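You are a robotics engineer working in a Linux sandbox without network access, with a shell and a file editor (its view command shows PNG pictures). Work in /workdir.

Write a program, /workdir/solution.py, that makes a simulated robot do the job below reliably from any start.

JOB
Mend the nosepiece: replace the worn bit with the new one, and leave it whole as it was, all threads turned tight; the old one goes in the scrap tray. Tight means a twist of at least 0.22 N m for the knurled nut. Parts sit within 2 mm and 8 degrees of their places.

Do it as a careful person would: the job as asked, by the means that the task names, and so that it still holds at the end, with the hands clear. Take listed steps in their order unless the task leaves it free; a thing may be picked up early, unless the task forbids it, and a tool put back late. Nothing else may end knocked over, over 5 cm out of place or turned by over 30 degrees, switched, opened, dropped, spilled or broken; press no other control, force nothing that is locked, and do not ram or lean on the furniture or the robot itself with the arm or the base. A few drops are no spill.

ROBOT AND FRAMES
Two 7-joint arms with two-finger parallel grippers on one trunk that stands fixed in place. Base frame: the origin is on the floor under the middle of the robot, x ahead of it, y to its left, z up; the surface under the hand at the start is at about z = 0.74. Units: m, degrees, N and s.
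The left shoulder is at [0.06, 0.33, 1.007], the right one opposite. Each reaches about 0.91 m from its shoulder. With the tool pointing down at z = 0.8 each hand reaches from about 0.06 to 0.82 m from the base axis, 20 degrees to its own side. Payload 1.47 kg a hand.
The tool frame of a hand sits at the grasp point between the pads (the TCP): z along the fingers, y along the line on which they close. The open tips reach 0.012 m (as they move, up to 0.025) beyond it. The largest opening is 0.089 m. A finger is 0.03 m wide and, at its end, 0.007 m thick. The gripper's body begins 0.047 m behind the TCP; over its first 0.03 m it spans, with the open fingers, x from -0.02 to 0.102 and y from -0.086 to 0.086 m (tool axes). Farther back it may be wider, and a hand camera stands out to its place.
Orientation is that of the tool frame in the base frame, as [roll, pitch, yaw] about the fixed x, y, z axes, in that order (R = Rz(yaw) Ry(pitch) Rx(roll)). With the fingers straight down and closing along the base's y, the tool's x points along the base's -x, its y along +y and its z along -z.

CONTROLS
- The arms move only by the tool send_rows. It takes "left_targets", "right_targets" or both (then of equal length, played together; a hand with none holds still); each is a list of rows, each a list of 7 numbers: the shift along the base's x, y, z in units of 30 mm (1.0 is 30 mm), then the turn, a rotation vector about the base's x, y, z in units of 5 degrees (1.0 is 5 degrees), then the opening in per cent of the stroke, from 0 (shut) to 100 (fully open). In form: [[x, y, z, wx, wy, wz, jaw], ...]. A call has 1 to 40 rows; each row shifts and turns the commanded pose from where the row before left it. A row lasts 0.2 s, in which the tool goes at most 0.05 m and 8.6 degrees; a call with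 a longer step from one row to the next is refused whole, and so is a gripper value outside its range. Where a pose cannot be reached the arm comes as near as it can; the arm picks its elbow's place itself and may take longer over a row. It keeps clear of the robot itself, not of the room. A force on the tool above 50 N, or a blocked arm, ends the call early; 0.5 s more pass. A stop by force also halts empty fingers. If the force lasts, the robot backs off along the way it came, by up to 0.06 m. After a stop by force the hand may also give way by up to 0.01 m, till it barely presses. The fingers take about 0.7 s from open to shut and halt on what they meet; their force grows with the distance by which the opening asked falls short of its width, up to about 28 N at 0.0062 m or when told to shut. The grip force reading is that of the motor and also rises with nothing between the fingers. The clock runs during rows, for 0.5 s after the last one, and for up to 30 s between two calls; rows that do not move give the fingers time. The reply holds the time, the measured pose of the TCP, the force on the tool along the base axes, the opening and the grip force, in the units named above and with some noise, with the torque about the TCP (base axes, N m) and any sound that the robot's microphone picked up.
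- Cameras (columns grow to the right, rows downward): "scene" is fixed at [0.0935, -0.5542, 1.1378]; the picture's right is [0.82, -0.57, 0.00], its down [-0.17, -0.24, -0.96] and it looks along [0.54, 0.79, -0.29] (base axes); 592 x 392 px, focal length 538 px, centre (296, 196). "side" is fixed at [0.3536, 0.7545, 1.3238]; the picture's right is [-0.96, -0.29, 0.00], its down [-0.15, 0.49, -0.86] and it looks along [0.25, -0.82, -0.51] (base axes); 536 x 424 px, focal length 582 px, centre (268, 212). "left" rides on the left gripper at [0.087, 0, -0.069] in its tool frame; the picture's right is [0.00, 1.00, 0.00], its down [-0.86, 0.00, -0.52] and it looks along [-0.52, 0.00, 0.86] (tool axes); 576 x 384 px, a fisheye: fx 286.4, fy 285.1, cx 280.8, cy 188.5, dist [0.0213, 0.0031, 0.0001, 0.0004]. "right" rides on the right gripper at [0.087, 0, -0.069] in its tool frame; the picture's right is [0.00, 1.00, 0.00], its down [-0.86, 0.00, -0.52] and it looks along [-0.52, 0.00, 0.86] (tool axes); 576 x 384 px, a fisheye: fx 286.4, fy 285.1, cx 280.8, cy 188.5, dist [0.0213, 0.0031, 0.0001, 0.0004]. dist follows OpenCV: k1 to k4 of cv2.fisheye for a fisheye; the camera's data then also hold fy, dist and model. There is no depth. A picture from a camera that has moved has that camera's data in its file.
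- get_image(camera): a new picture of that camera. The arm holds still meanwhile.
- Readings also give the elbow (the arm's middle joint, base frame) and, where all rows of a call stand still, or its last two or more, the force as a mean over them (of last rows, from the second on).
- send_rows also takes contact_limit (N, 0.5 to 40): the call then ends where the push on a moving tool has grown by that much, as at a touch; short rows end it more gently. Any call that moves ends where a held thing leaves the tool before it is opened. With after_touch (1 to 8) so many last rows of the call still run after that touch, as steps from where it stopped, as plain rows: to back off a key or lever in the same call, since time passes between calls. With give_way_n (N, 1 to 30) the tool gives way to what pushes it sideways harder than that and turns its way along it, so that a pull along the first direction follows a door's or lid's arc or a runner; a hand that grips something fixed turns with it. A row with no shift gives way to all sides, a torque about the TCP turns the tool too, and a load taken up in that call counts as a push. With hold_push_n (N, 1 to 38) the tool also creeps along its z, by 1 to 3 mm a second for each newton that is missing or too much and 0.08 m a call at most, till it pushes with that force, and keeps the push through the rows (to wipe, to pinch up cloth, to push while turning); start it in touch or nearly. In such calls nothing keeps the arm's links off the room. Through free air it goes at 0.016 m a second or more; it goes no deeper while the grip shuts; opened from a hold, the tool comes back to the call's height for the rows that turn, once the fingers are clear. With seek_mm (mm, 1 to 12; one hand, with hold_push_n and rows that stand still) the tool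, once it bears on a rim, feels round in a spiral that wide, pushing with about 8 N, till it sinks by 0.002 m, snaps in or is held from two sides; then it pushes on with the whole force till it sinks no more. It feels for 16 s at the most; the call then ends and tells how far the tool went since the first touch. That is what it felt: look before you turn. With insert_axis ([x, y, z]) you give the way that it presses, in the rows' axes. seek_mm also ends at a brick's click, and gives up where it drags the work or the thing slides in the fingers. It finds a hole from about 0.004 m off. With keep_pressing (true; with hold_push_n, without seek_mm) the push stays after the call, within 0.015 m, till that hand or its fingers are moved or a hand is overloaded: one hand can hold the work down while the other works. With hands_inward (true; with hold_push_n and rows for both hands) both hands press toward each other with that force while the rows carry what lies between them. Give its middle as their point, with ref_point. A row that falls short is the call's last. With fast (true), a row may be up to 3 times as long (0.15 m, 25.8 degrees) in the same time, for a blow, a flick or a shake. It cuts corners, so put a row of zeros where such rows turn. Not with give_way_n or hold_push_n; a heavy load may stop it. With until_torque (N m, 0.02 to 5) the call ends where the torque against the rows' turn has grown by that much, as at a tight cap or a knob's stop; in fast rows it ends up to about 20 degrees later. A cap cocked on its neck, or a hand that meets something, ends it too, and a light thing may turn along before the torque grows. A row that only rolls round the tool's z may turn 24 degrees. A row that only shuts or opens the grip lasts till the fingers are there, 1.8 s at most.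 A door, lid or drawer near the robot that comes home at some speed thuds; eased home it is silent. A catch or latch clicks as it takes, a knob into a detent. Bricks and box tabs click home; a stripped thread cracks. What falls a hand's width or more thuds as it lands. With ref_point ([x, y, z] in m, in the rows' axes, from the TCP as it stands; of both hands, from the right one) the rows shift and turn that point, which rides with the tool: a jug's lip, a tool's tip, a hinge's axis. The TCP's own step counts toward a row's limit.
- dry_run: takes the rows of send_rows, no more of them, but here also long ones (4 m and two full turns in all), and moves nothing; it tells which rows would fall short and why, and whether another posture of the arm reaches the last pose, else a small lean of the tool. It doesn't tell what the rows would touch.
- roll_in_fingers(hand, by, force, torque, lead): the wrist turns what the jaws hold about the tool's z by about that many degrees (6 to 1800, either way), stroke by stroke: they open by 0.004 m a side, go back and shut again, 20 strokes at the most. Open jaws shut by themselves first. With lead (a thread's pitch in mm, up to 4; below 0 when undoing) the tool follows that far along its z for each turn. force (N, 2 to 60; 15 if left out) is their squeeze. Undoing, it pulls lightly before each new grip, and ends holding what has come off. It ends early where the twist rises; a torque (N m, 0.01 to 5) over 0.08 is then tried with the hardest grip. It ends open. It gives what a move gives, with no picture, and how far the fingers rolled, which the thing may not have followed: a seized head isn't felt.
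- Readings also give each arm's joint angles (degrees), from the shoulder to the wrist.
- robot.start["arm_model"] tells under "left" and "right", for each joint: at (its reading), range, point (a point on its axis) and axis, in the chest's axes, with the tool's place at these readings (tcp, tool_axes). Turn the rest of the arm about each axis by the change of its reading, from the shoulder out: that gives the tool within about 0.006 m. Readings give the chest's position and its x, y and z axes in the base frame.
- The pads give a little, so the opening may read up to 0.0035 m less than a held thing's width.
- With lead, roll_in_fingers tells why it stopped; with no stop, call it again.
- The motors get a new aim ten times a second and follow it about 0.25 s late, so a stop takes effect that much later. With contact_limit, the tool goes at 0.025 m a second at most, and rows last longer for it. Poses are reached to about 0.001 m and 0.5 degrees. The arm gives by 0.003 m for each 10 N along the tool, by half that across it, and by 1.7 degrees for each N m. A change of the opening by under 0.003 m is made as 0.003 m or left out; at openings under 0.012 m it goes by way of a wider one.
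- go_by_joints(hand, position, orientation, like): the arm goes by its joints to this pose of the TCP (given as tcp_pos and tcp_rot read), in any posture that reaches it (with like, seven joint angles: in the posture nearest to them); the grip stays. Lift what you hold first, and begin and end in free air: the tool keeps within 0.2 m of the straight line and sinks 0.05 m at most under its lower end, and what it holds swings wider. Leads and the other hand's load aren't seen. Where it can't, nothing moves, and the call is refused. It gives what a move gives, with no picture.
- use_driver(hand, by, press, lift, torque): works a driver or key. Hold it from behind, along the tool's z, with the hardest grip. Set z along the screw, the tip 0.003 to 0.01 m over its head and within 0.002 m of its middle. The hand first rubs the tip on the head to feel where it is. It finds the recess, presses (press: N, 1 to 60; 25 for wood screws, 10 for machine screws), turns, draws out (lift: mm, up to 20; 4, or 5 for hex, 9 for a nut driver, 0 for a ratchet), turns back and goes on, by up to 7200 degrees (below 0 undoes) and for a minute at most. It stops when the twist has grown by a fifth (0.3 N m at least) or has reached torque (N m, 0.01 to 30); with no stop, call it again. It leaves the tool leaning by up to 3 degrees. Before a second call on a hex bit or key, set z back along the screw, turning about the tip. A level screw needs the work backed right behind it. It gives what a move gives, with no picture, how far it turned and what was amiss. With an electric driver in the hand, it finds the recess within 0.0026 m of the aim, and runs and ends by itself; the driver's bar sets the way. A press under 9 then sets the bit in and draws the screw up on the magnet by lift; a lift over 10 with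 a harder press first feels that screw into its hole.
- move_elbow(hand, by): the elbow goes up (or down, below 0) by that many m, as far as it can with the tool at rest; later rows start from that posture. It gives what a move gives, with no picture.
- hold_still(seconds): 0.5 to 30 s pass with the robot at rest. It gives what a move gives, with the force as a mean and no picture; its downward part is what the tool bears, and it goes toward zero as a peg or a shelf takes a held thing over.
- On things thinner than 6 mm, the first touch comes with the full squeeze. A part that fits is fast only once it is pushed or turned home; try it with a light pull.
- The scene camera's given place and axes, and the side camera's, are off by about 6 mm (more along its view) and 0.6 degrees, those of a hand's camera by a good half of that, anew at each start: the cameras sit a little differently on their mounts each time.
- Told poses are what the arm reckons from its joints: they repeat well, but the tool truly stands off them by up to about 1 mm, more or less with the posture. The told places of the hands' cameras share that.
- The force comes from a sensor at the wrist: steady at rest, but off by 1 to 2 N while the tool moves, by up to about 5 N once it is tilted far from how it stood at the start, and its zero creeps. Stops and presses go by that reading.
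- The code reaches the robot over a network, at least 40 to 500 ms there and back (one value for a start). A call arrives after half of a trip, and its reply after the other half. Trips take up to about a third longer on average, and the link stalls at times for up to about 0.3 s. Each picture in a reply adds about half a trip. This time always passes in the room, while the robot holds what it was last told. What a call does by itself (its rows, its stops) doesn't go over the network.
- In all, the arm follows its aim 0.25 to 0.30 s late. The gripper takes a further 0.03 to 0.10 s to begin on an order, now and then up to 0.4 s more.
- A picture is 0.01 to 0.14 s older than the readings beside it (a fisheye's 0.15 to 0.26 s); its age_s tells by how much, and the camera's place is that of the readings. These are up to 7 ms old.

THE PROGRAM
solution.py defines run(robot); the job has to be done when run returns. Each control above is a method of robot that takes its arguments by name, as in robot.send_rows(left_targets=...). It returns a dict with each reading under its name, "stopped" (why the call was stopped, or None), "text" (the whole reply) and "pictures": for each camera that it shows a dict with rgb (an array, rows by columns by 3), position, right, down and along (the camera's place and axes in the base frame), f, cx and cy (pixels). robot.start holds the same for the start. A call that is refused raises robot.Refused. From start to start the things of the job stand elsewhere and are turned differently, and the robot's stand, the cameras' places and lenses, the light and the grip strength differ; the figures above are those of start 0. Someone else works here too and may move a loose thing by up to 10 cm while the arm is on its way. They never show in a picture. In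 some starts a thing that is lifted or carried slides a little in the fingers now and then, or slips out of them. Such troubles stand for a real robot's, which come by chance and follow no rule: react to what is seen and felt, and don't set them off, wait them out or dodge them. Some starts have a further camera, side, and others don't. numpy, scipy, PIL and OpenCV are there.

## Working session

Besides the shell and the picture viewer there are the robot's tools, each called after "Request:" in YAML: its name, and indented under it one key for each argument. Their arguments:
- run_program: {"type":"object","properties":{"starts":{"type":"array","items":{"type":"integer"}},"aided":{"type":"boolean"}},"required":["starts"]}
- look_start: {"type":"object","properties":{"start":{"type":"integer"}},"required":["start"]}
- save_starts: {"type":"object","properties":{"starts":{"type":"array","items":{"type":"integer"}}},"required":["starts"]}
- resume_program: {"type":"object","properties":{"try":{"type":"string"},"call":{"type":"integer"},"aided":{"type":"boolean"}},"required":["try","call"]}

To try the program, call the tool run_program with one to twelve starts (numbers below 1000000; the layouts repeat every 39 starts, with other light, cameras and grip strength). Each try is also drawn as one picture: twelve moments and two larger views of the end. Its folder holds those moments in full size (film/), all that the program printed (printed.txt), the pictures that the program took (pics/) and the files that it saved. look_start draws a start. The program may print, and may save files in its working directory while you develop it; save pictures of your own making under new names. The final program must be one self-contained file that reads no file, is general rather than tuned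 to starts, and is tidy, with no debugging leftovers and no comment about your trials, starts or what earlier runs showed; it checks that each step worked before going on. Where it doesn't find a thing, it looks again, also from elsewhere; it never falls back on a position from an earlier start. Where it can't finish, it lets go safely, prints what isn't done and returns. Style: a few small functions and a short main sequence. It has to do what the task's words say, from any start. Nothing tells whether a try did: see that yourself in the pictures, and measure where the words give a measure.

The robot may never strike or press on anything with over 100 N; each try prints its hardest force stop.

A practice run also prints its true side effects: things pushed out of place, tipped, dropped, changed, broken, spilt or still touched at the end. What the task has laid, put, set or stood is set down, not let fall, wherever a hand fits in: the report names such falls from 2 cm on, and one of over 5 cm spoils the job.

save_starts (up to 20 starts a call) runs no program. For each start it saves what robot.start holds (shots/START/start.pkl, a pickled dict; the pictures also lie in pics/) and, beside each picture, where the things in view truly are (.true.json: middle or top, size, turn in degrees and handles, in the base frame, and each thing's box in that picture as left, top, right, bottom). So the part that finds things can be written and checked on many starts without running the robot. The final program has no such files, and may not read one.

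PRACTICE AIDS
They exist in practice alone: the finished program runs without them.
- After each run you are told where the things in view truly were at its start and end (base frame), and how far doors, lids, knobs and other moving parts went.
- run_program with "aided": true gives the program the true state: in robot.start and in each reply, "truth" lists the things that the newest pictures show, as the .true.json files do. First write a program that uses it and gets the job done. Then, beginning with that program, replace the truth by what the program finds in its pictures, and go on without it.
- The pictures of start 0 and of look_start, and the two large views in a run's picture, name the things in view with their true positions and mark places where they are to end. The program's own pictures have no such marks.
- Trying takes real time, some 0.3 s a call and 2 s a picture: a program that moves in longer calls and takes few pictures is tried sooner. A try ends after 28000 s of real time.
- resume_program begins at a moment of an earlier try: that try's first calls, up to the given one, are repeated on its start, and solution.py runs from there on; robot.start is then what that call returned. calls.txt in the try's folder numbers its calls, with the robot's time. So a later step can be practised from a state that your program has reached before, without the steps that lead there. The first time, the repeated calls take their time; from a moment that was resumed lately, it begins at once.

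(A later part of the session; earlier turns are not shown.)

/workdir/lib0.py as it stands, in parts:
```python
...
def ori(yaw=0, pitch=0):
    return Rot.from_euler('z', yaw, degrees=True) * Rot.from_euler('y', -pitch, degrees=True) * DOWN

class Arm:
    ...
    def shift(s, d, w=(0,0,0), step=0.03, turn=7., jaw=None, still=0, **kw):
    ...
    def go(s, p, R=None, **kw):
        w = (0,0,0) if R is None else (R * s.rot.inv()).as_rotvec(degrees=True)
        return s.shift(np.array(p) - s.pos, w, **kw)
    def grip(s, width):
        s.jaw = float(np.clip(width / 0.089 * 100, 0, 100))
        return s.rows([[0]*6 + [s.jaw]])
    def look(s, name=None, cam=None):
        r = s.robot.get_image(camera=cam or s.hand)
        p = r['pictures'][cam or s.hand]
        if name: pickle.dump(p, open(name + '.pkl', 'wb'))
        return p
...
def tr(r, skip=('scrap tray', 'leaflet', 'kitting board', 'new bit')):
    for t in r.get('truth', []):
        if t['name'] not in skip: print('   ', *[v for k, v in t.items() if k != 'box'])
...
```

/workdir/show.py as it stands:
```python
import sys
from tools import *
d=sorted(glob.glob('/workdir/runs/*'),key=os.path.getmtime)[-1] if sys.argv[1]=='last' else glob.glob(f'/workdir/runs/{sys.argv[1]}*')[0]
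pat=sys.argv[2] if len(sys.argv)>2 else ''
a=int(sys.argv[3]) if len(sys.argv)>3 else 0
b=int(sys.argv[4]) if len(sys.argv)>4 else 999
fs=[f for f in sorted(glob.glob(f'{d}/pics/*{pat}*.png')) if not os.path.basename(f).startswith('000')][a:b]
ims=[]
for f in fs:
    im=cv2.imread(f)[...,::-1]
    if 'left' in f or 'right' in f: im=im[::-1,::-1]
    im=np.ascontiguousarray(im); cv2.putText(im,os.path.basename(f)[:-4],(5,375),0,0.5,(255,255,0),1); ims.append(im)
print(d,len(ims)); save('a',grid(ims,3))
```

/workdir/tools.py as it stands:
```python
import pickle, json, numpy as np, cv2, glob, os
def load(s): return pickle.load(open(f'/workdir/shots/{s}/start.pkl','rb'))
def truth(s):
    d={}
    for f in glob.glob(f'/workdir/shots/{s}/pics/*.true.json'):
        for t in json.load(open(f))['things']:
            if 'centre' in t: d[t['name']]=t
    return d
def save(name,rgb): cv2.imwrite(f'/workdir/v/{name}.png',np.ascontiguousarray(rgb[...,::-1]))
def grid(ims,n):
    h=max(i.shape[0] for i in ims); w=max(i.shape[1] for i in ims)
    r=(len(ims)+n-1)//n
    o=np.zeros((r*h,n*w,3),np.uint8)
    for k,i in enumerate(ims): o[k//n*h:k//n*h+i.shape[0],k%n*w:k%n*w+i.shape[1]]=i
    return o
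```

```bash
cd /workdir; d=$(ls -dt runs/* | head -1); cut -c1-150 $d/printed.txt | grep -v "worn bit"; python3 show.py last left
```

```text
rows t 204.3 [0.6337, 0.1059, 0.8415] [179.0, 0.0, -170.1] F [-0.2, 0.0, -0.1] T [0.0, -0.02, -0.01] op 0.0543 0.1 stop None J [154.2, -72.3, -96.8, 8
rows t 205.4 [0.6327, 0.1048, 0.8383] [179.7, 0.1, 179.9] F [-0.2, 0.1, 0.0] T [-0.02, -0.03, -0.01] op 0.0543 0.0 stop None J [153.5, -73.1, -96.2, 8
rows t 207.4 [0.633, 0.1053, 0.8383] [179.6, 0.1, 180.0] F [-0.2, 0.2, 0.0] T [-0.01, -0.04, -0.01] op 0.0361 28.0 stop None J [153.6, -73.1, -96.3, 8
    guide tube [0.633, 0.105, 0.835] [0.025, 0.025, 0.054] -90.0 0 [0.808, 0.862]
    knurled nut [0.633, 0.105, 0.818] [0.036, 0.036, 0.018] 32.0 0 [0.809, 0.827]
rows t 208.9 [0.6329, 0.1052, 0.8382] [179.7, 0.1, -174.7] F [-0.3, 0.0, -0.2] T [-0.04, 0.01, -0.24] op 0.0361 27.1 stop None J [153.6, -72.8, -96.6,
    guide tube [0.633, 0.105, 0.835] [0.025, 0.025, 0.054] -90.0 0 [0.808, 0.862]
    knurled nut [0.633, 0.105, 0.818] [0.036, 0.036, 0.018] 32.0 0 [0.809, 0.827]
rows t 210.1 [0.6329, 0.1052, 0.8383] [179.8, 0.0, -168.2] F [-0.3, 0.0, -0.2] T [-0.05, -0.01, -0.07] op 0.0352 26.2 stop None J [153.5, -73.5, -95.9
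    guide tube [0.633, 0.105, 0.835] [0.025, 0.025, 0.054] -90.0 0 [0.808, 0.862]
    knurled nut [0.633, 0.105, 0.818] [0.036, 0.036, 0.018] 32.0 0 [0.809, 0.827]
rows t 211.4 [0.6328, 0.1051, 0.8383] [179.8, 0.0, -162.9] F [0.1, 0.1, 0.3] T [-0.02, -0.01, -0.39] op 0.0348 25.0 stop None J [153.5, -73.2, -96.2, 
    guide tube [0.633, 0.105, 0.835] [0.025, 0.025, 0.054] -90.0 0 [0.808, 0.862]
    knurled nut [0.633, 0.105, 0.818] [0.036, 0.036, 0.018] 32.0 0 [0.809, 0.827]
rows t 212.7 [0.6324, 0.1048, 0.8382] [179.8, -0.1, -156.8] F [0.0, -0.4, 0.0] T [-0.04, 0.02, -0.44] op 0.0356 26.4 stop None J [153.5, -72.8, -96.6,
    guide tube [0.633, 0.105, 0.835] [0.025, 0.025, 0.054] -90.0 0 [0.808, 0.862]
    knurled nut [0.633, 0.105, 0.818] [0.036, 0.036, 0.018] 32.0 0 [0.809, 0.827]
rows t 214.0 [0.6325, 0.1048, 0.8382] [179.8, -0.1, -156.7] F [0.1, -0.8, -0.1] T [0.0, 0.06, -0.42] op 0.0356 26.4 stop None J [153.6, -72.8, -96.6, 
    guide tube [0.633, 0.105, 0.835] [0.025, 0.025, 0.054] -90.0 0 [0.808, 0.862]
    knurled nut [0.633, 0.105, 0.818] [0.036, 0.036, 0.018] 32.0 0 [0.809, 0.827]
rows t 215.2 [0.6326, 0.1052, 0.8397] [179.8, 0.0, -155.9] F [0.0, -0.2, -0.8] T [0.04, 0.0, -0.01] op 0.0356 27.1 stop None J [153.5, -72.6, -96.6, 8
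    guide tube [0.633, 0.105, 0.835] [0.025, 0.025, 0.054] -90.0 0 [0.808, 0.862]
    knurled nut [0.633, 0.105, 0.82] [0.036, 0.036, 0.018] 33.0 0 [0.811, 0.829]
rows t 216.5 [0.6328, 0.1054, 0.8404] [179.8, 0.0, -156.0] F [0.1, -0.1, -0.7] T [0.02, 0.0, 0.0] op 0.0356 26.4 stop None J [153.5, -72.6, -96.5, 83.
    guide tube [0.633, 0.105, 0.835] [0.025, 0.025, 0.054] -90.0 0 [0.808, 0.862]
    knurled nut [0.633, 0.105, 0.821] [0.036, 0.036, 0.018] 33.0 0 [0.812, 0.83]
rows t 217.8 [0.6325, 0.1052, 0.8419] [179.8, 0.0, -156.0] F [0.0, 0.2, -0.4] T [-0.03, 0.01, -0.01] op 0.0356 26.5 stop None J [153.5, -72.5, -96.4, 
    guide tube [0.633, 0.105, 0.835] [0.025, 0.025, 0.054] -90.0 0 [0.808, 0.862]
    knurled nut [0.633, 0.105, 0.822] [0.036, 0.036, 0.018] 33.0 0 [0.813, 0.831]
rows t 219.1 [0.6327, 0.1054, 0.8427] [179.8, 0.0, -156.0] F [0.0, 0.0, -0.5] T [0.01, -0.01, -0.01] op 0.0356 26.6 stop None J [153.5, -72.4, -96.4, 
    guide tube [0.633, 0.105, 0.835] [0.025, 0.025, 0.054] -90.0 0 [0.808, 0.862]
    knurled nut [0.633, 0.105, 0.823] [0.036, 0.036, 0.018] 33.0 0 [0.814, 0.832]
rows t 220.3 [0.6326, 0.1054, 0.8434] [179.8, 0.0, -156.0] F [0.0, -0.1, -0.5] T [0.0, 0.0, -0.01] op 0.0356 25.8 stop None J [153.5, -72.3, -96.3, 83
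    guide tube [0.633, 0.105, 0.835] [0.025, 0.025, 0.054] -90.0 0 [0.808, 0.862]
    knurled nut [0.633, 0.105, 0.824] [0.036, 0.036, 0.018] 33.0 0 [0.815, 0.833]
rows t 221.6 [0.6326, 0.1053, 0.8449] [179.8, 0.0, -156.0] F [-0.2, 0.0, -0.6] T [0.01, -0.02, -0.01] op 0.0356 26.4 stop None J [153.5, -72.2, -96.2,
    guide tube [0.633, 0.105, 0.835] [0.025, 0.025, 0.054] -90.0 0 [0.808, 0.862]
    knurled nut [0.633, 0.105, 0.825] [0.036, 0.036, 0.018] 33.0 0 [0.816, 0.834]
rows t 222.9 [0.6326, 0.1052, 0.8458] [179.8, 0.0, -156.0] F [-0.1, -0.2, -0.6] T [0.03, -0.01, -0.01] op 0.0356 26.4 stop None J [153.5, -72.2, -96.2
    guide tube [0.633, 0.105, 0.835] [0.025, 0.025, 0.054] -90.0 0 [0.808, 0.862]
    knurled nut [0.633, 0.105, 0.826] [0.036, 0.036, 0.018] 33.0 0 [0.817, 0.835]
/workdir/runs/006_start0 3
```

```bash
cd /workdir; cat >> tools.py <<'E'
def pic(path):
    p=json.load(open(path[:-4]+'.json')); p['rgb']=cv2.imread(path)[...,::-1].copy(); return p
def project(p,P):
    P=np.asarray(P,float); d=P-np.array(p['position']); x,y,z=d@np.array(p['right']),d@np.array(p['down']),d@np.array(p['along'])
    if p.get('model')=='fisheye':
        r=np.hypot(x,y)+1e-12; th=np.arctan2(r,z); k=p['dist']; t2=th*th
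        s=th*(1+t2*(k[0]+t2*(k[1]+t2*(k[2]+t2*k[3]))))/r
        return np.stack([p['cx']+p['f']*x*s,p['cy']+p['fy']*y*s],-1)
    return np.stack([p['cx']+p['f']*x/z,p['cy']+p['f']*y/z],-1)
def warp(p,o,ex,ey,nx,ny):
    u,v=np.meshgrid(np.arange(nx),np.arange(ny))
    P=np.array(o)+u[...,None]*np.array(ex)+v[...,None]*np.array(ey)
    uv=project(p,P).astype(np.float32)
    return cv2.remap(p['rgb'],uv[...,0],uv[...,1],cv2.INTER_CUBIC)
def top(p,c,z,half=0.1,res=0.00025,step=0.01):
    n=int(2*half/res)
    im=warp(p,[c[0]+half,c[1]+half,z],[0,-res,0],[-res,0,0],n,n)
    for k in np.arange(-half,half+1e-9,step):
        i=int(round((half-k)/res))
        cv2.line(im,(i,0),(i,6),(255,255,0),1);cv2.line(im,(0,i),(6,i),(255,255,0),1)
        cv2.putText(im,f'{k*1000:.0f}',(i-8,18),0,0.3,(255,255,0));cv2.putText(im,f'{k*1000:.0f}',(8,i+3),0,0.3,(255,255,0))
    return im
def elev(p,c,z0,z1,half=0.03,res=0.0002):
    d=np.array(c)-np.array(p['position'][:2]); d/=np.linalg.norm(d); r=np.array([d[1],-d[0],0])
    im=warp(p,np.array([c[0],c[1],z1])-r*half,r*res,[0,0,-res],int(2*half/res),int((z1-z0)/res))
    for z in np.arange(z0,z1,0.005):
        i=int(round((z1-z)/res)); cv2.line(im,(0,i),(6,i),(255,255,0),1); cv2.putText(im,f'{z*1000:.0f}',(8,i+3),0,0.3,(255,255,0))
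    for k in np.arange(-half,half,0.005):
        i=int(round((half+k)/res)); cv2.line(im,(i,0),(i,6 if abs(k)>1e-6 else 16),(255,255,0),1)
    return im
E
python3 -c "
from tools import *
save('a',grid([top(pic('runs/002_start0/pics/007_left.png'),(0.633,0.295),0.748),top(pic('runs/002_start0/pics/009_left.png'),(0.633,0.295),0.748),top(pic('runs/002_start0/pics/004_left.png'),(0.633,0.105),0.752),top(pic('runs/002_start0/pics/027_left.png'),(0.669,-0.063),0.748)],2))
"
```

```text
(no output)
```

View /workdir/v/a.png

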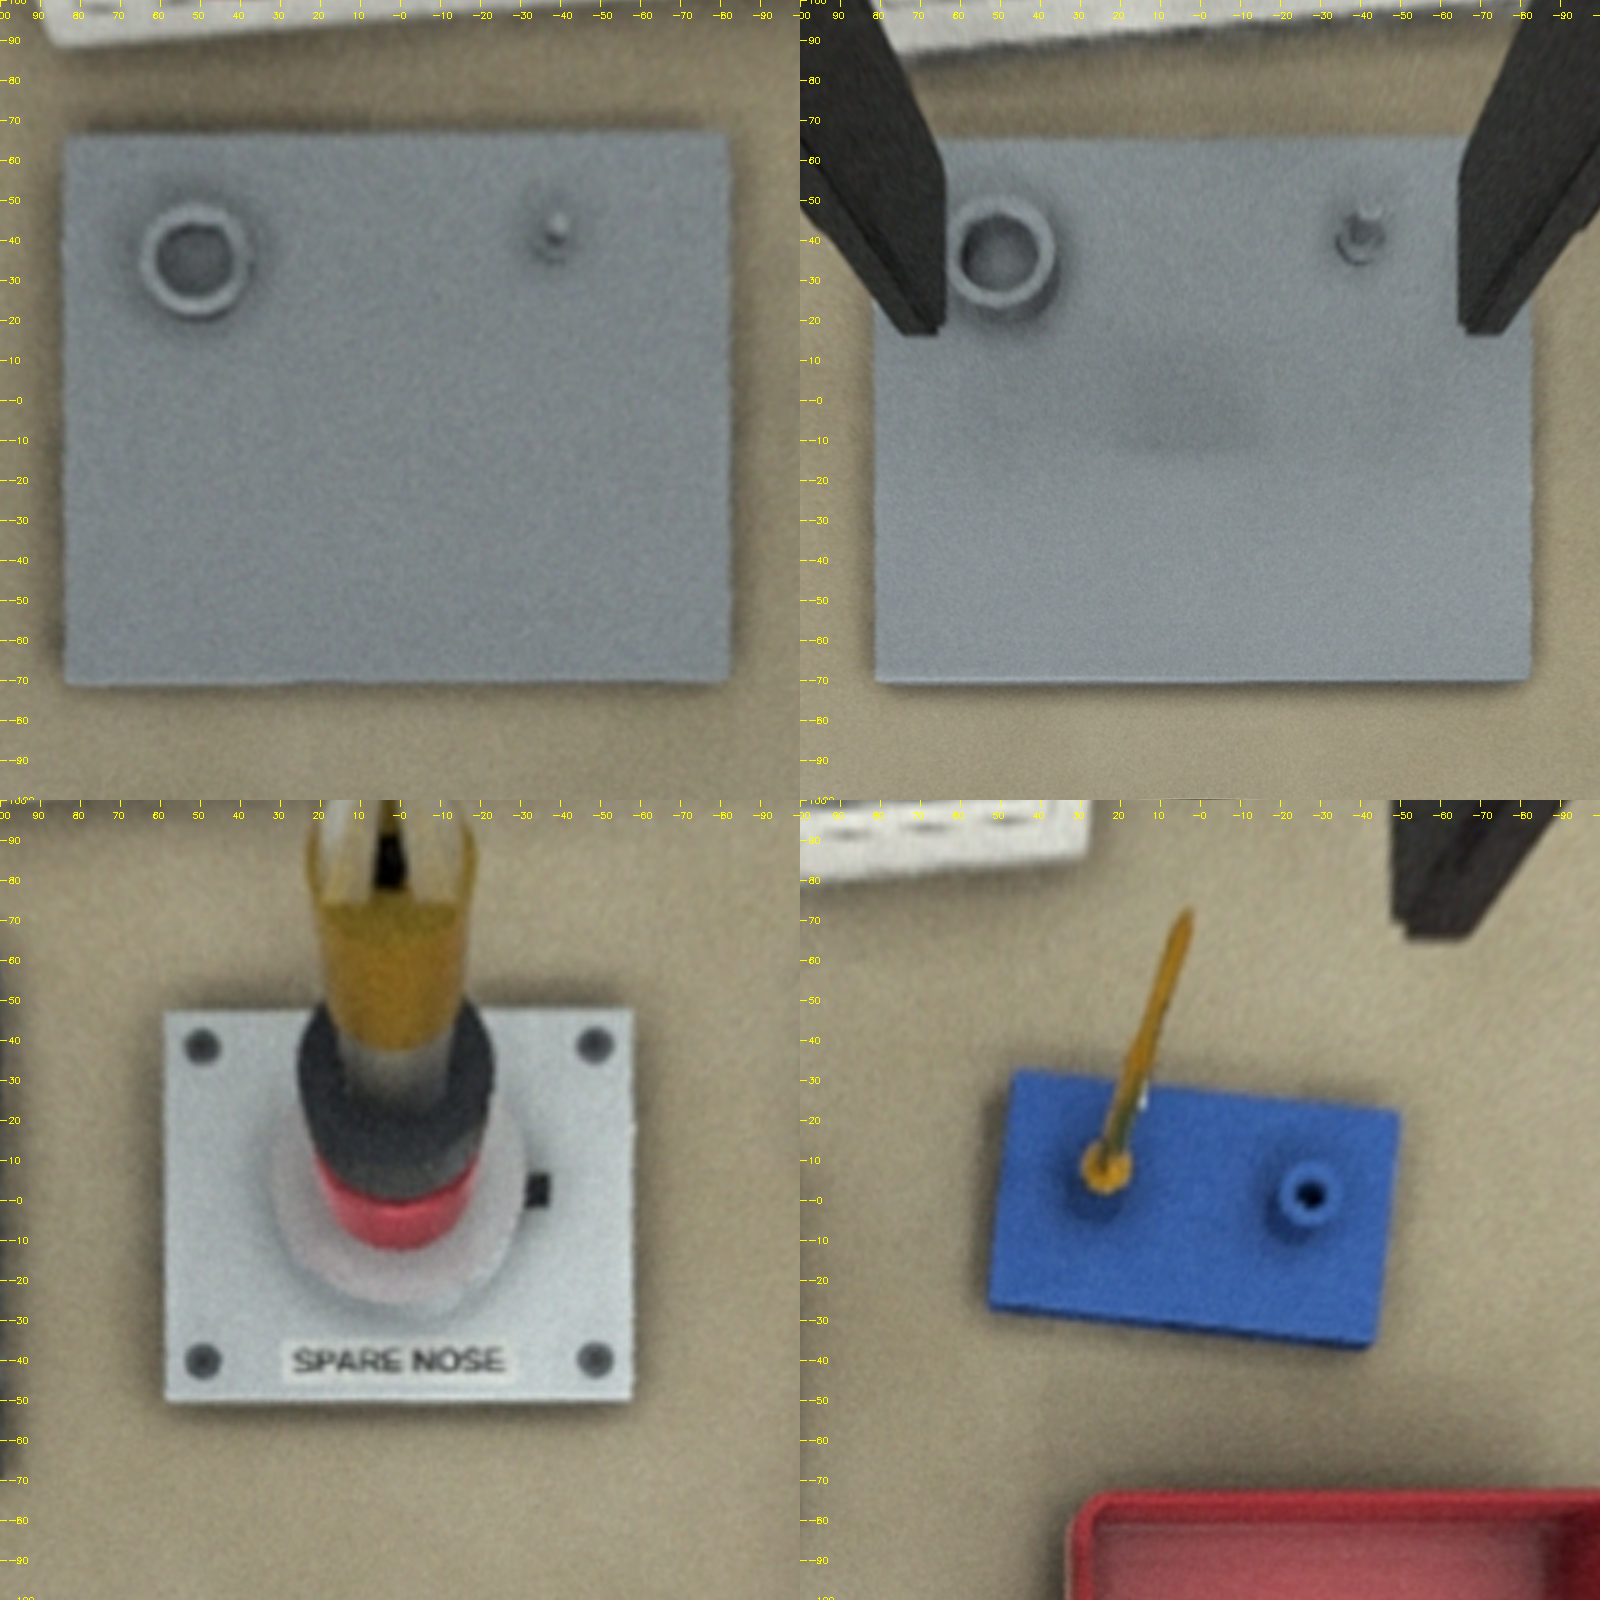

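```bash
cd /workdir; cat lib0.py > solution.py; cat >> solution.py <<'E'
SK=('scrap tray', 'leaflet', 'kitting board', 'new bit','jaw head')
def run(robot):
    L = Arm(robot, 'left'); Rr = Arm(robot, 'right'); L.jaw = 0
    X, Y = 0.633, 0.105
    L.go([X,Y,0.93], step=0.01); L.look()
    L.go([0.595, 0.335, 0.93], ori(0,0))
    L.go([0.595, 0.335, 0.79])
    L.shift([0,0,-0.03], contact_limit=3, step=0.003); L.look(); tr(L.r, SK)
    L.grip(0.05); L.shift([0,0,0.16]); 
    L.go([X, Y, 0.93], jaw=40); L.look()
    L.go([X, Y, 0.855], contact_limit=6); L.look(); 
    L.grip(0)
    for i in range(6):
        L.shift([0,0,0.002], still=2); tr(L.r, SK)
    L.look()
    L.go([X,Y,0.94], step=0.01); L.look(); Rr.look(); tr(robot.get_image(camera='right'), SK)
    L.go([X-0.08,Y,0.94], ori(0,20));  L.look()
    L.go([X-0.08,Y,0.84], ori(0,40));  L.look()
E
```

```text
(no output)
```

Request:
resume_program:
  try: "006_start0"
  call: 65
  aided: true

```text
start 0: the program ran to its end; ended at 255 s after 28 calls; force stops 1, the hardest at 54 N; side effects: nose guide is still touched; picture: runs/007_start0/film.png
truly, at the start (base frame, m): new bit middle [0.672, -0.038, 0.789], turned -97.0 degrees; guide tube middle [0.633, 0.105, 0.835], turned -90.0 degrees; knurled nut middle [0.633, 0.105, 0.814], turned -90.0 degrees; jaw head middle [0.641, 0.105, 0.872], turned -90.0 degrees; scrap tray top [0.543, -0.095, 0.744], turned -90.0 degrees; scrap tray middle [0.543, -0.095, 0.754], turned -90.0 degrees
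truly, at the end (base frame, m): new bit middle [0.672, -0.038, 0.789], turned -97.0 degrees; guide tube middle [0.567, 0.104, 0.825], turned -102.0 degrees; knurled nut middle [0.579, 0.105, 0.808], turned 18.0 degrees; jaw head middle [0.602, 0.245, 0.769], turned -90.0 degrees; worn bit middle [0.633, 0.105, 0.837], turned -96.0 degrees; scrap tray top [0.543, -0.095, 0.744], turned -90.0 degrees; scrap tray middle [0.543, -0.095, 0.754], turned -90.0 degrees; kitting board middle [0.669, -0.063, 0.749], turned -97.0 degrees; kitting board middle [0.633, 0.295, 0.748], turned -90.0 degrees; leaflet middle [0.841, 0.182, 0.873], turned -85.0 degrees
.796, 0.878]
rows t 245.0 [0.6321, 0.1062, 0.8598] [-177.0, 0.3, -161.9] F [-2.4, 3.1, -2.0] T [0.2, 0.07, -0.02] op 0.0185 28.0 stop None J [150.7, -69.4, -96.8, 86.4, -68.3, 82.0, -107.1] []
    guide tube [0.633, 0.105, 0.839] [0.025, 0.025, 0.054] -88.0 2 [0.811, 0.867]
    knurled nut [0.633, 0.105, 0.818] [0.036, 0.036, 0.018] 31.0 0 [0.809, 0.827]
    worn bit [0.633, 0.105, 0.837] [0.011, 0.011, 0.082] -93.0 0 [0.796, 0.878]
rows t 246.3 [0.6327, 0.1048, 0.8645] [-176.5, 0.5, -161.9] F [-0.6, 1.1, -0.5] T [0.05, -0.03, -0.01] op 0.0185 28.4 stop None J [150.5, -69.1, -96.3, 86.5, -68.1, 81.8, -107.0] []
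    guide tube [0.633, 0.104, 0.844] [0.025, 0.025, 0.054] -88.0 3 [0.816, 0.871]
    knurled nut [0.633, 0.104, 0.823] [0.036, 0.036, 0.018] 31.0 2 [0.813, 0.833]
    worn bit [0.633, 0.104, 0.837] [0.011, 0.011, 0.082] -94.0 1 [0.796, 0.878]
rows t 247.6 [0.6325, 0.1049, 0.865] [-176.5, 0.4, -161.9] F [-0.4, 0.0, -1.3] T [0.04, -0.05, -0.01] op 0.0185 27.9 stop None J [150.4, -69.1, -96.3, 86.5, -68.1, 81.9, -107.0] []
    guide tube [0.633, 0.104, 0.844] [0.025, 0.025, 0.054] -88.0 3 [0.817, 0.872]
    knurled nut [0.633, 0.104, 0.823] [0.036, 0.036, 0.018] 31.0 3 [0.813, 0.833]
    worn bit [0.633, 0.104, 0.837] [0.011, 0.011, 0.082] -95.0 1 [0.796, 0.878]
rows t 248.8 [0.6325, 0.105, 0.8668] [-176.4, 0.4, -161.9] F [-0.2, 0.1, -1.5] T [-0.01, -0.03, -0.01] op 0.0185 27.8 stop None J [150.4, -69.0, -96.2, 86.5, -67.9, 82.0, -107.1] []
    guide tube [0.633, 0.104, 0.846] [0.025, 0.025, 0.054] -88.0 3 [0.818, 0.874]
    knurled nut [0.633, 0.104, 0.825] [0.036, 0.036, 0.018] 31.0 3 [0.815, 0.835]
    worn bit [0.633, 0.104, 0.837] [0.011, 0.011, 0.082] -96.0 1 [0.796, 0.878]
rows t 251.3 [0.6333, 0.1046, 0.9401] [-176.4, 0.4, -161.9] F [0.0, -0.1, -1.6] T [0.0, 0.01, -0.01] op 0.0185 28.0 stop None J [152.1, -63.8, -92.2, 80.4, -63.1, 88.7, -109.4] []
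    guide tube [0.634, 0.103, 0.92] [0.025, 0.025, 0.054] -88.0 3 [0.892, 0.947]
    knurled nut [0.634, 0.103, 0.898] [0.036, 0.036, 0.018] 31.0 3 [0.888, 0.909]
    worn bit [0.633, 0.105, 0.837] [0.011, 0.011, 0.082] -96.0 0 [0.796, 0.878]
rows t 253.3 [0.5526, 0.105, 0.9403] [180.0, 20.0, -179.8] F [0.0, 0.5, -1.0] T [-0.06, 0.02, -0.02] op 0.0185 27.9 stop None J [132.3, -58.6, -81.5, 116.7, -77.5, 76.6, -106.9] []
rows t 254.9 [0.553, 0.1044, 0.8402] [-180.0, 40.2, -179.9] F [-0.4, 1.3, -0.6] T [-0.14, 0.05, -0.1] op 0.0185 28.2 stop None J [132.3, -59.0, -95.9, 132.8, -114.0, 64.7, -81.4] []
```

```bash
cd /workdir; d=$(ls -dt runs/* | head -1); cut -c1-150 $d/printed.txt | grep -v "worn bit"; python3 show.py last; tail -1 $d/calls.txt
```

```text
rows t 224.5 [0.6324, 0.1049, 0.8933] [179.9, 0.0, -156.0] F [-0.1, -0.2, -1.0] T [0.01, -0.02, -0.01] op 0.004 25.2 stop stopped in row 6 (left hand)
rows t 225.8 [0.6225, 0.1115, 0.9061] [-176.6, 0.9, -162.3] F [-2.5, 1.1, 3.0] T [-0.13, -0.33, 0.0] op 0.0 21.6 stop stopped in row 3 (left hand): th
rows t 228.4 [0.5972, 0.3389, 0.7865] [-176.5, 0.4, -161.9] F [-0.1, -0.1, 0.2] T [0.03, -0.01, -0.01] op 0.0 22.1 stop None J [114.6, -76.6, -95.7, 1
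rows t 230.4 [0.5977, 0.3391, 0.7725] [-176.6, 0.3, -161.9] F [-0.2, -0.2, 0.0] T [0.01, -0.01, -0.01] op 0.0 22.5 stop stopped in row 7 (left hand): 
    guide tube [0.633, 0.104, 0.835] [0.025, 0.025, 0.054] -89.0 0 [0.808, 0.862]
    knurled nut [0.633, 0.105, 0.818] [0.036, 0.036, 0.018] 31.0 0 [0.809, 0.827]
    couplings carton [0.923, 0.602, 0.775] [0.125, 0.16, 0.07] -90.0 0 [0.74, 0.81]
    seals carton [0.923, 0.608, 0.845] [0.125, 0.16, 0.07] -92.0 0 [0.81, 0.88]
rows t 231.9 [0.5971, 0.3389, 0.7728] [-176.5, 0.4, -161.9] F [-0.4, -0.3, 0.0] T [0.03, -0.06, -0.01] op 0.0495 0.0 stop None J [114.9, -77.4, -97.2,
rows t 233.8 [0.5971, 0.3395, 0.9326] [-176.4, 0.5, -161.9] F [0.1, -0.2, -0.3] T [0.04, 0.01, -0.01] op 0.0495 0.1 stop None J [114.3, -67.2, -82.2, 
rows t 236.2 [0.634, 0.1051, 0.9298] [-176.6, 0.4, -161.8] F [0.4, 0.1, -0.3] T [-0.02, 0.04, -0.01] op 0.0356 0.0 stop None J [152.0, -65.0, -92.4, 8
rows t 240.0 [0.6325, 0.1043, 0.8559] [-176.4, 0.4, -161.9] F [-0.2, 0.1, -0.2] T [-0.02, -0.02, 0.0] op 0.0356 0.0 stop None J [150.5, -69.8, -96.9, 
rows t 241.2 [0.6324, 0.1065, 0.8561] [-176.8, 0.4, -161.8] F [-1.5, 3.1, 1.5] T [0.18, 0.05, -0.01] op 0.0185 28.1 stop None J [150.5, -69.6, -97.0, 
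rows t 242.5 [0.6323, 0.1065, 0.8561] [-176.8, 0.5, -161.8] F [-0.6, 2.5, -0.6] T [0.17, -0.01, -0.01] op 0.0185 27.2 stop None J [150.4, -69.6, -96.9
    guide tube [0.633, 0.105, 0.835] [0.025, 0.025, 0.054] -88.0 2 [0.808, 0.863]
    knurled nut [0.633, 0.105, 0.818] [0.036, 0.036, 0.018] 31.0 0 [0.809, 0.827]
rows t 243.8 [0.6323, 0.1066, 0.858] [-176.8, 0.4, -161.8] F [-1.1, 2.2, -1.8] T [0.15, 0.0, -0.01] op 0.0185 27.7 stop None J [150.4, -69.5, -96.8, 8
    guide tube [0.633, 0.105, 0.837] [0.025, 0.025, 0.054] -88.0 2 [0.81, 0.865]
    knurled nut [0.633, 0.105, 0.818] [0.036, 0.036, 0.018] 31.0 0 [0.809, 0.827]
rows t 245.0 [0.6321, 0.1062, 0.8598] [-177.0, 0.3, -161.9] F [-2.4, 3.1, -2.0] T [0.2, 0.07, -0.02] op 0.0185 28.0 stop None J [150.7, -69.4, -96.8, 
    guide tube [0.633, 0.105, 0.839] [0.025, 0.025, 0.054] -88.0 2 [0.811, 0.867]
    knurled nut [0.633, 0.105, 0.818] [0.036, 0.036, 0.018] 31.0 0 [0.809, 0.827]
rows t 246.3 [0.6327, 0.1048, 0.8645] [-176.5, 0.5, -161.9] F [-0.6, 1.1, -0.5] T [0.05, -0.03, -0.01] op 0.0185 28.4 stop None J [150.5, -69.1, -96.3
    guide tube [0.633, 0.104, 0.844] [0.025, 0.025, 0.054] -88.0 3 [0.816, 0.871]
    knurled nut [0.633, 0.104, 0.823] [0.036, 0.036, 0.018] 31.0 2 [0.813, 0.833]
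rows t 247.6 [0.6325, 0.1049, 0.865] [-176.5, 0.4, -161.9] F [-0.4, 0.0, -1.3] T [0.04, -0.05, -0.01] op 0.0185 27.9 stop None J [150.4, -69.1, -96.3,
    guide tube [0.633, 0.104, 0.844] [0.025, 0.025, 0.054] -88.0 3 [0.817, 0.872]
    knurled nut [0.633, 0.104, 0.823] [0.036, 0.036, 0.018] 31.0 3 [0.813, 0.833]
rows t 248.8 [0.6325, 0.105, 0.8668] [-176.4, 0.4, -161.9] F [-0.2, 0.1, -1.5] T [-0.01, -0.03, -0.01] op 0.0185 27.8 stop None J [150.4, -69.0, -96.2
    guide tube [0.633, 0.104, 0.846] [0.025, 0.025, 0.054] -88.0 3 [0.818, 0.874]
    knurled nut [0.633, 0.104, 0.825] [0.036, 0.036, 0.018] 31.0 3 [0.815, 0.835]
rows t 251.3 [0.6333, 0.1046, 0.9401] [-176.4, 0.4, -161.9] F [0.0, -0.1, -1.6] T [0.0, 0.01, -0.01] op 0.0185 28.0 stop None J [152.1, -63.8, -92.2, 
    guide tube [0.634, 0.103, 0.92] [0.025, 0.025, 0.054] -88.0 3 [0.892, 0.947]
    knurled nut [0.634, 0.103, 0.898] [0.036, 0.036, 0.018] 31.0 3 [0.888, 0.909]
rows t 253.3 [0.5526, 0.105, 0.9403] [180.0, 20.0, -179.8] F [0.0, 0.5, -1.0] T [-0.06, 0.02, -0.02] op 0.0185 27.9 stop None J [132.3, -58.6, -81.5, 
rows t 254.9 [0.553, 0.1044, 0.8402] [-180.0, 40.2, -179.9] F [-0.4, 1.3, -0.6] T [-0.14, 0.05, -0.1] op 0.0185 28.2 stop None J [132.3, -59.0, -95.9,
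/workdir/runs/007_start0 10
93 255.0 s get_image
```

View /workdir/v/a.png

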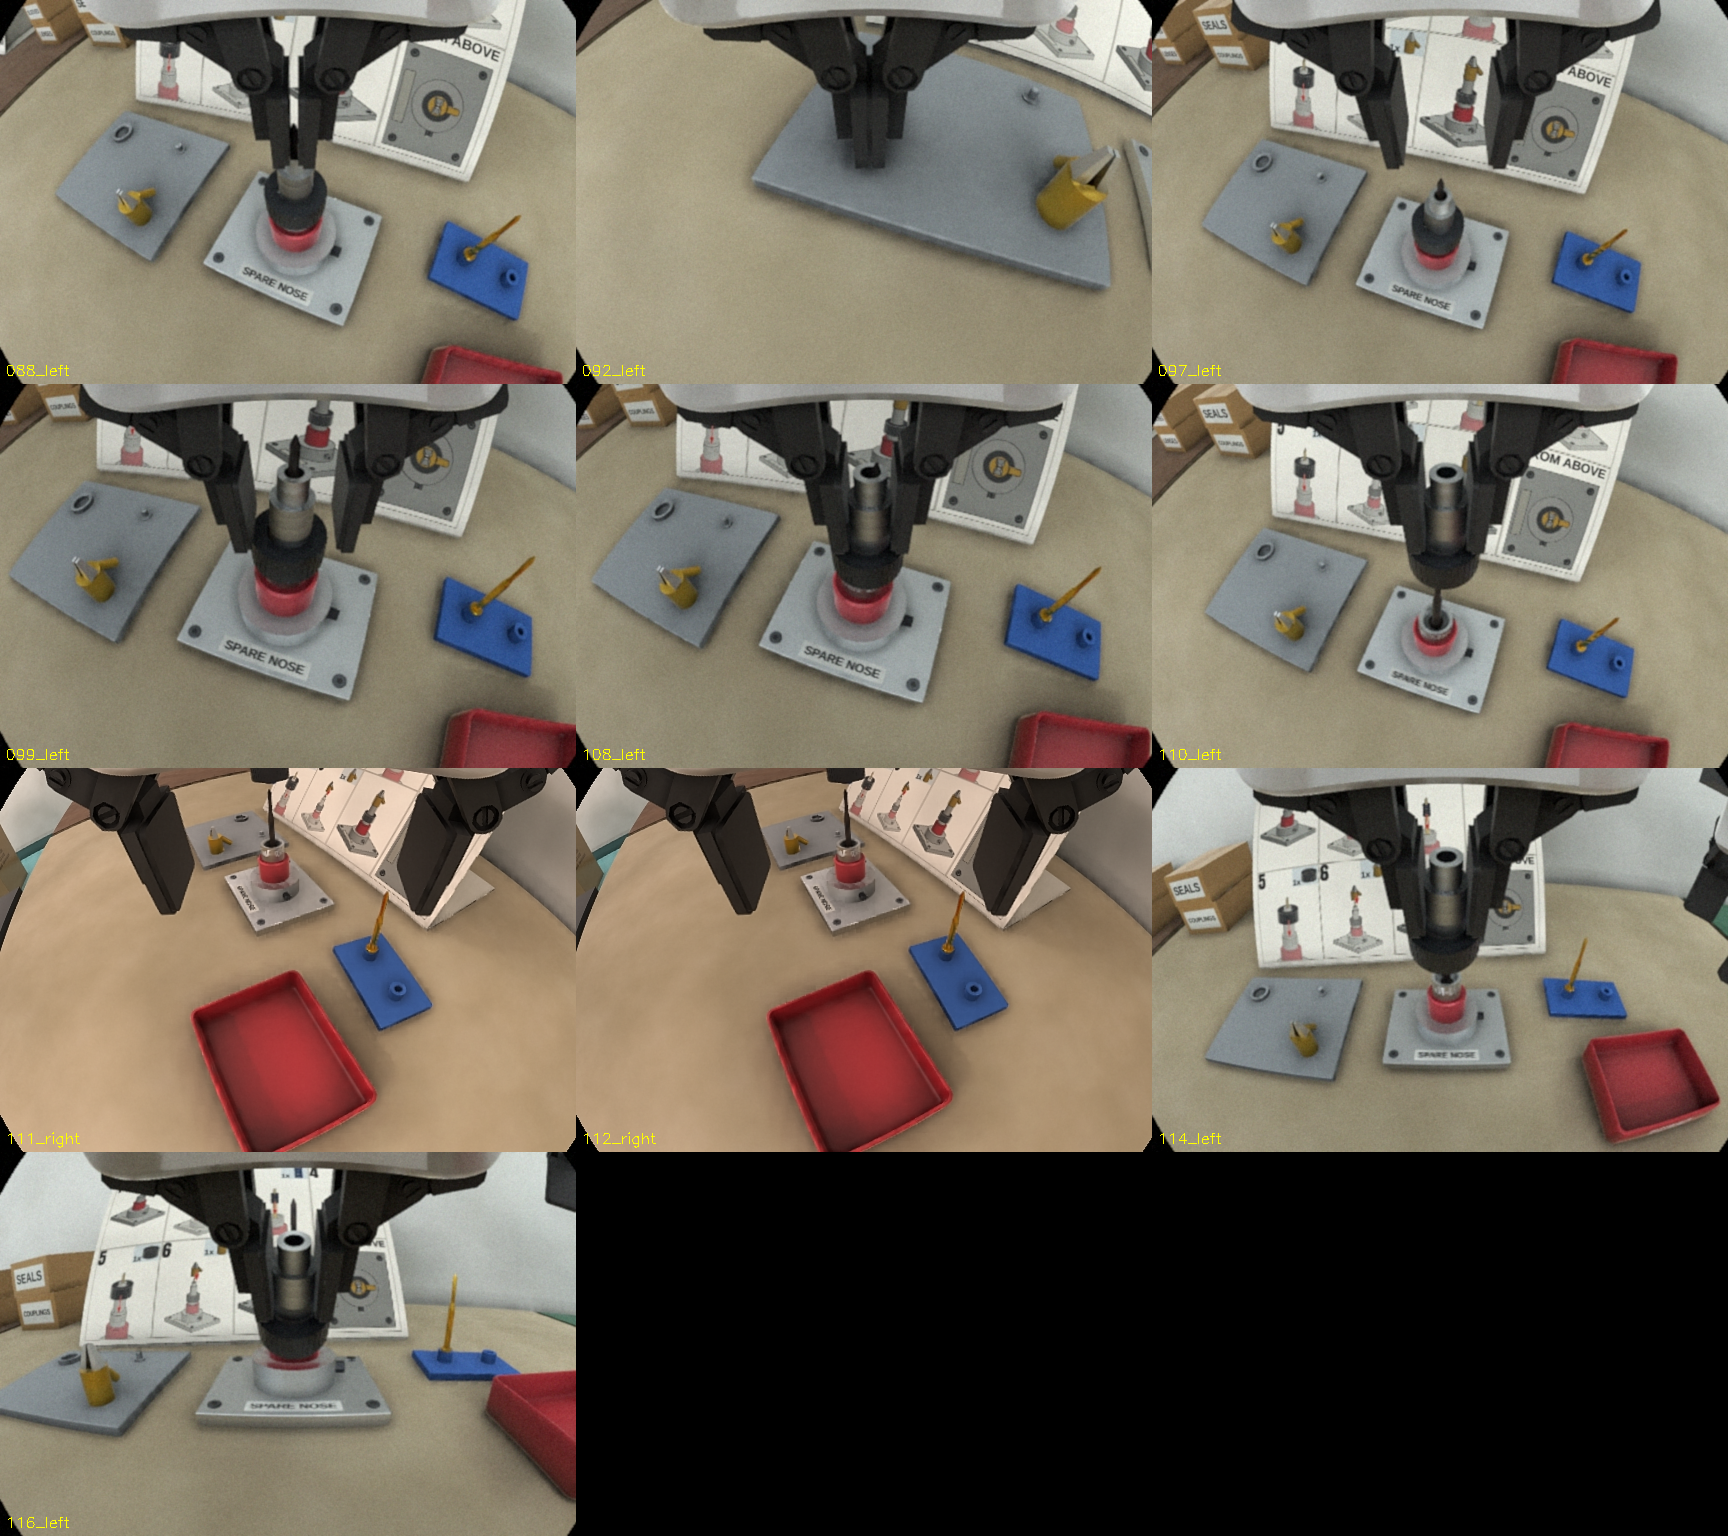

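```bash
cd /workdir; d=runs/007_start0; head -4 $d/printed.txt | sed 's/.*stop st/st/'; python3 -c "
from tools import *
R=lambda n:cv2.imread(f'runs/007_start0/pics/{n}.png')[::-1,::-1,::-1]
U=lambda a,k=5:cv2.resize(np.ascontiguousarray(a),None,fx=k,fy=k,interpolation=cv2.INTER_CUBIC)
save('a',grid([U(R('110_left')[60:300,230:350]),U(R('114_left')[60:300,230:350]),U(R('111_right')[0:150,220:330],6)],3))
"; cat $d/calls.txt | tail -30 | tr '\n' ';'
```

```text
stopped in row 6 (left hand): the held thing left the tool; the commanded pose is now the measured one J [154.3, -68.6, -93.5, 80.6, -68.4, 90.3, -101.8] []
stopped in row 3 (left hand): the force on the tool passed its limit at 54 N (the readings are from after the stop); the commanded pose is now the measured one J [148.4, -68.1, -90.7, 87.1, -67.9, 86.9, -106.9] []
rows t 228.4 [0.5972, 0.3389, 0.7865] [-176.5, 0.4, -161.9] F [-0.1, -0.1, 0.2] T [0.03, -0.01, -0.01] op 0.0 22.1 stop None J [114.6, -76.6, -95.7, 108.0, -77.4, 77.4, -121.1] []
stopped in row 7 (left hand): the force on the tool changed by as much as was asked; the commanded pose now lies on the row's line, as far along as the tool got J [115.1, -77.3, -97.3, 107.9, -78.5, 76.3, -121.0] []
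64 221.6 s send_rows;65 222.9 s send_rows;66 224.5 s send_rows;67 224.6 s get_image;68 225.8 s send_rows;69 228.4 s send_rows;70 230.4 s send_rows;71 230.5 s get_image;72 231.9 s send_rows;73 233.8 s send_rows;74 236.2 s send_rows;75 236.3 s get_image;76 240.0 s send_rows;77 240.1 s get_image;78 241.2 s send_rows;79 242.5 s send_rows;80 243.8 s send_rows;81 245.0 s send_rows;82 246.3 s send_rows;83 247.6 s send_rows;84 248.8 s send_rows;85 248.9 s get_image;86 251.3 s send_rows;87 251.4 s get_image;88 251.6 s get_image;89 251.7 s get_image;90 253.3 s send_rows;91 253.4 s get_image;92 254.9 s send_rows;93 255.0 s get_image;
```

View /workdir/v/a.png

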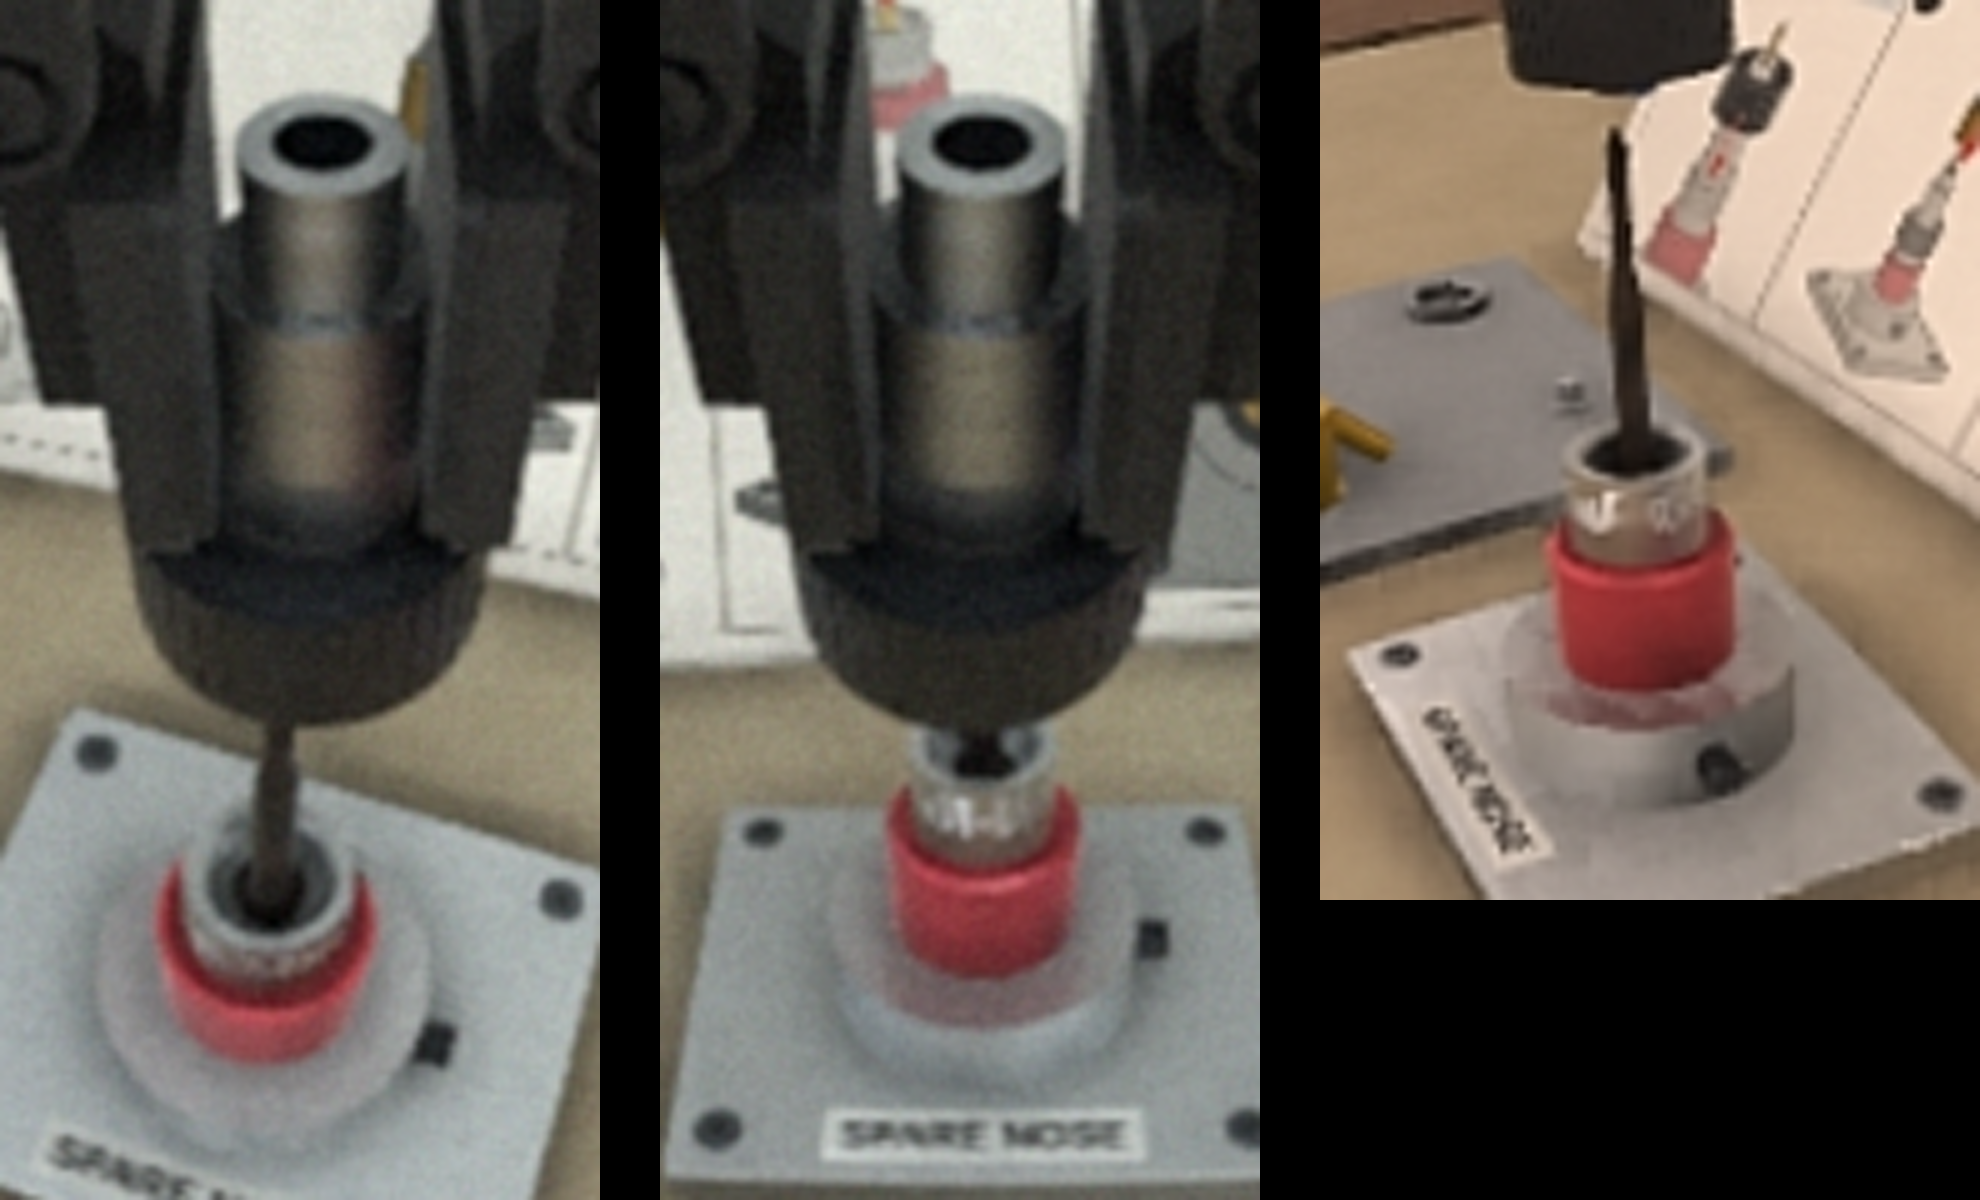

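```bash
cd /workdir; cat lib0.py > solution.py; cat >> solution.py <<'E'
SK=('scrap tray', 'leaflet', 'kitting board', 'new bit','jaw head','seals carton','couplings carton')
def run(robot):
    L = Arm(robot, 'left'); Rr = Arm(robot, 'right'); L.jaw = 0
    X, Y = 0.633, 0.105
    for i in range(16):
        L.shift([0,0,0.005], step=0.0025); tr(L.r, SK+('worn bit',))
        if L.r['stopped']: print(L.r['text']); L.look(); Rr.look(); return
    L.look()
    L.go([0.595, 0.335, 0.93], ori(0,0))
    if L.r['stopped']: return
    L.go([0.595, 0.335, 0.79])
    L.shift([0,0,-0.03], contact_limit=3, step=0.003); L.look(); tr(L.r, SK)
    L.grip(0.05); L.shift([0,0,0.16]); 
    L.go([X, Y, 0.93], ori(0,0), jaw=40); L.look()
    L.go([X, Y, 0.855], contact_limit=6); L.look(); Rr.look()
    L.grip(0)
    for i in range(14):
        L.shift([0,0,0.005], step=0.0025); 
        if i%3==2: tr(robot.get_image(camera='right'), SK)
        if L.r['stopped']: print(L.r['text']); L.look(); Rr.look(); return
    L.go([X,Y,0.95], step=0.01); L.look(); tr(robot.get_image(camera='right'), SK)
E
```

```text
(no output)
```

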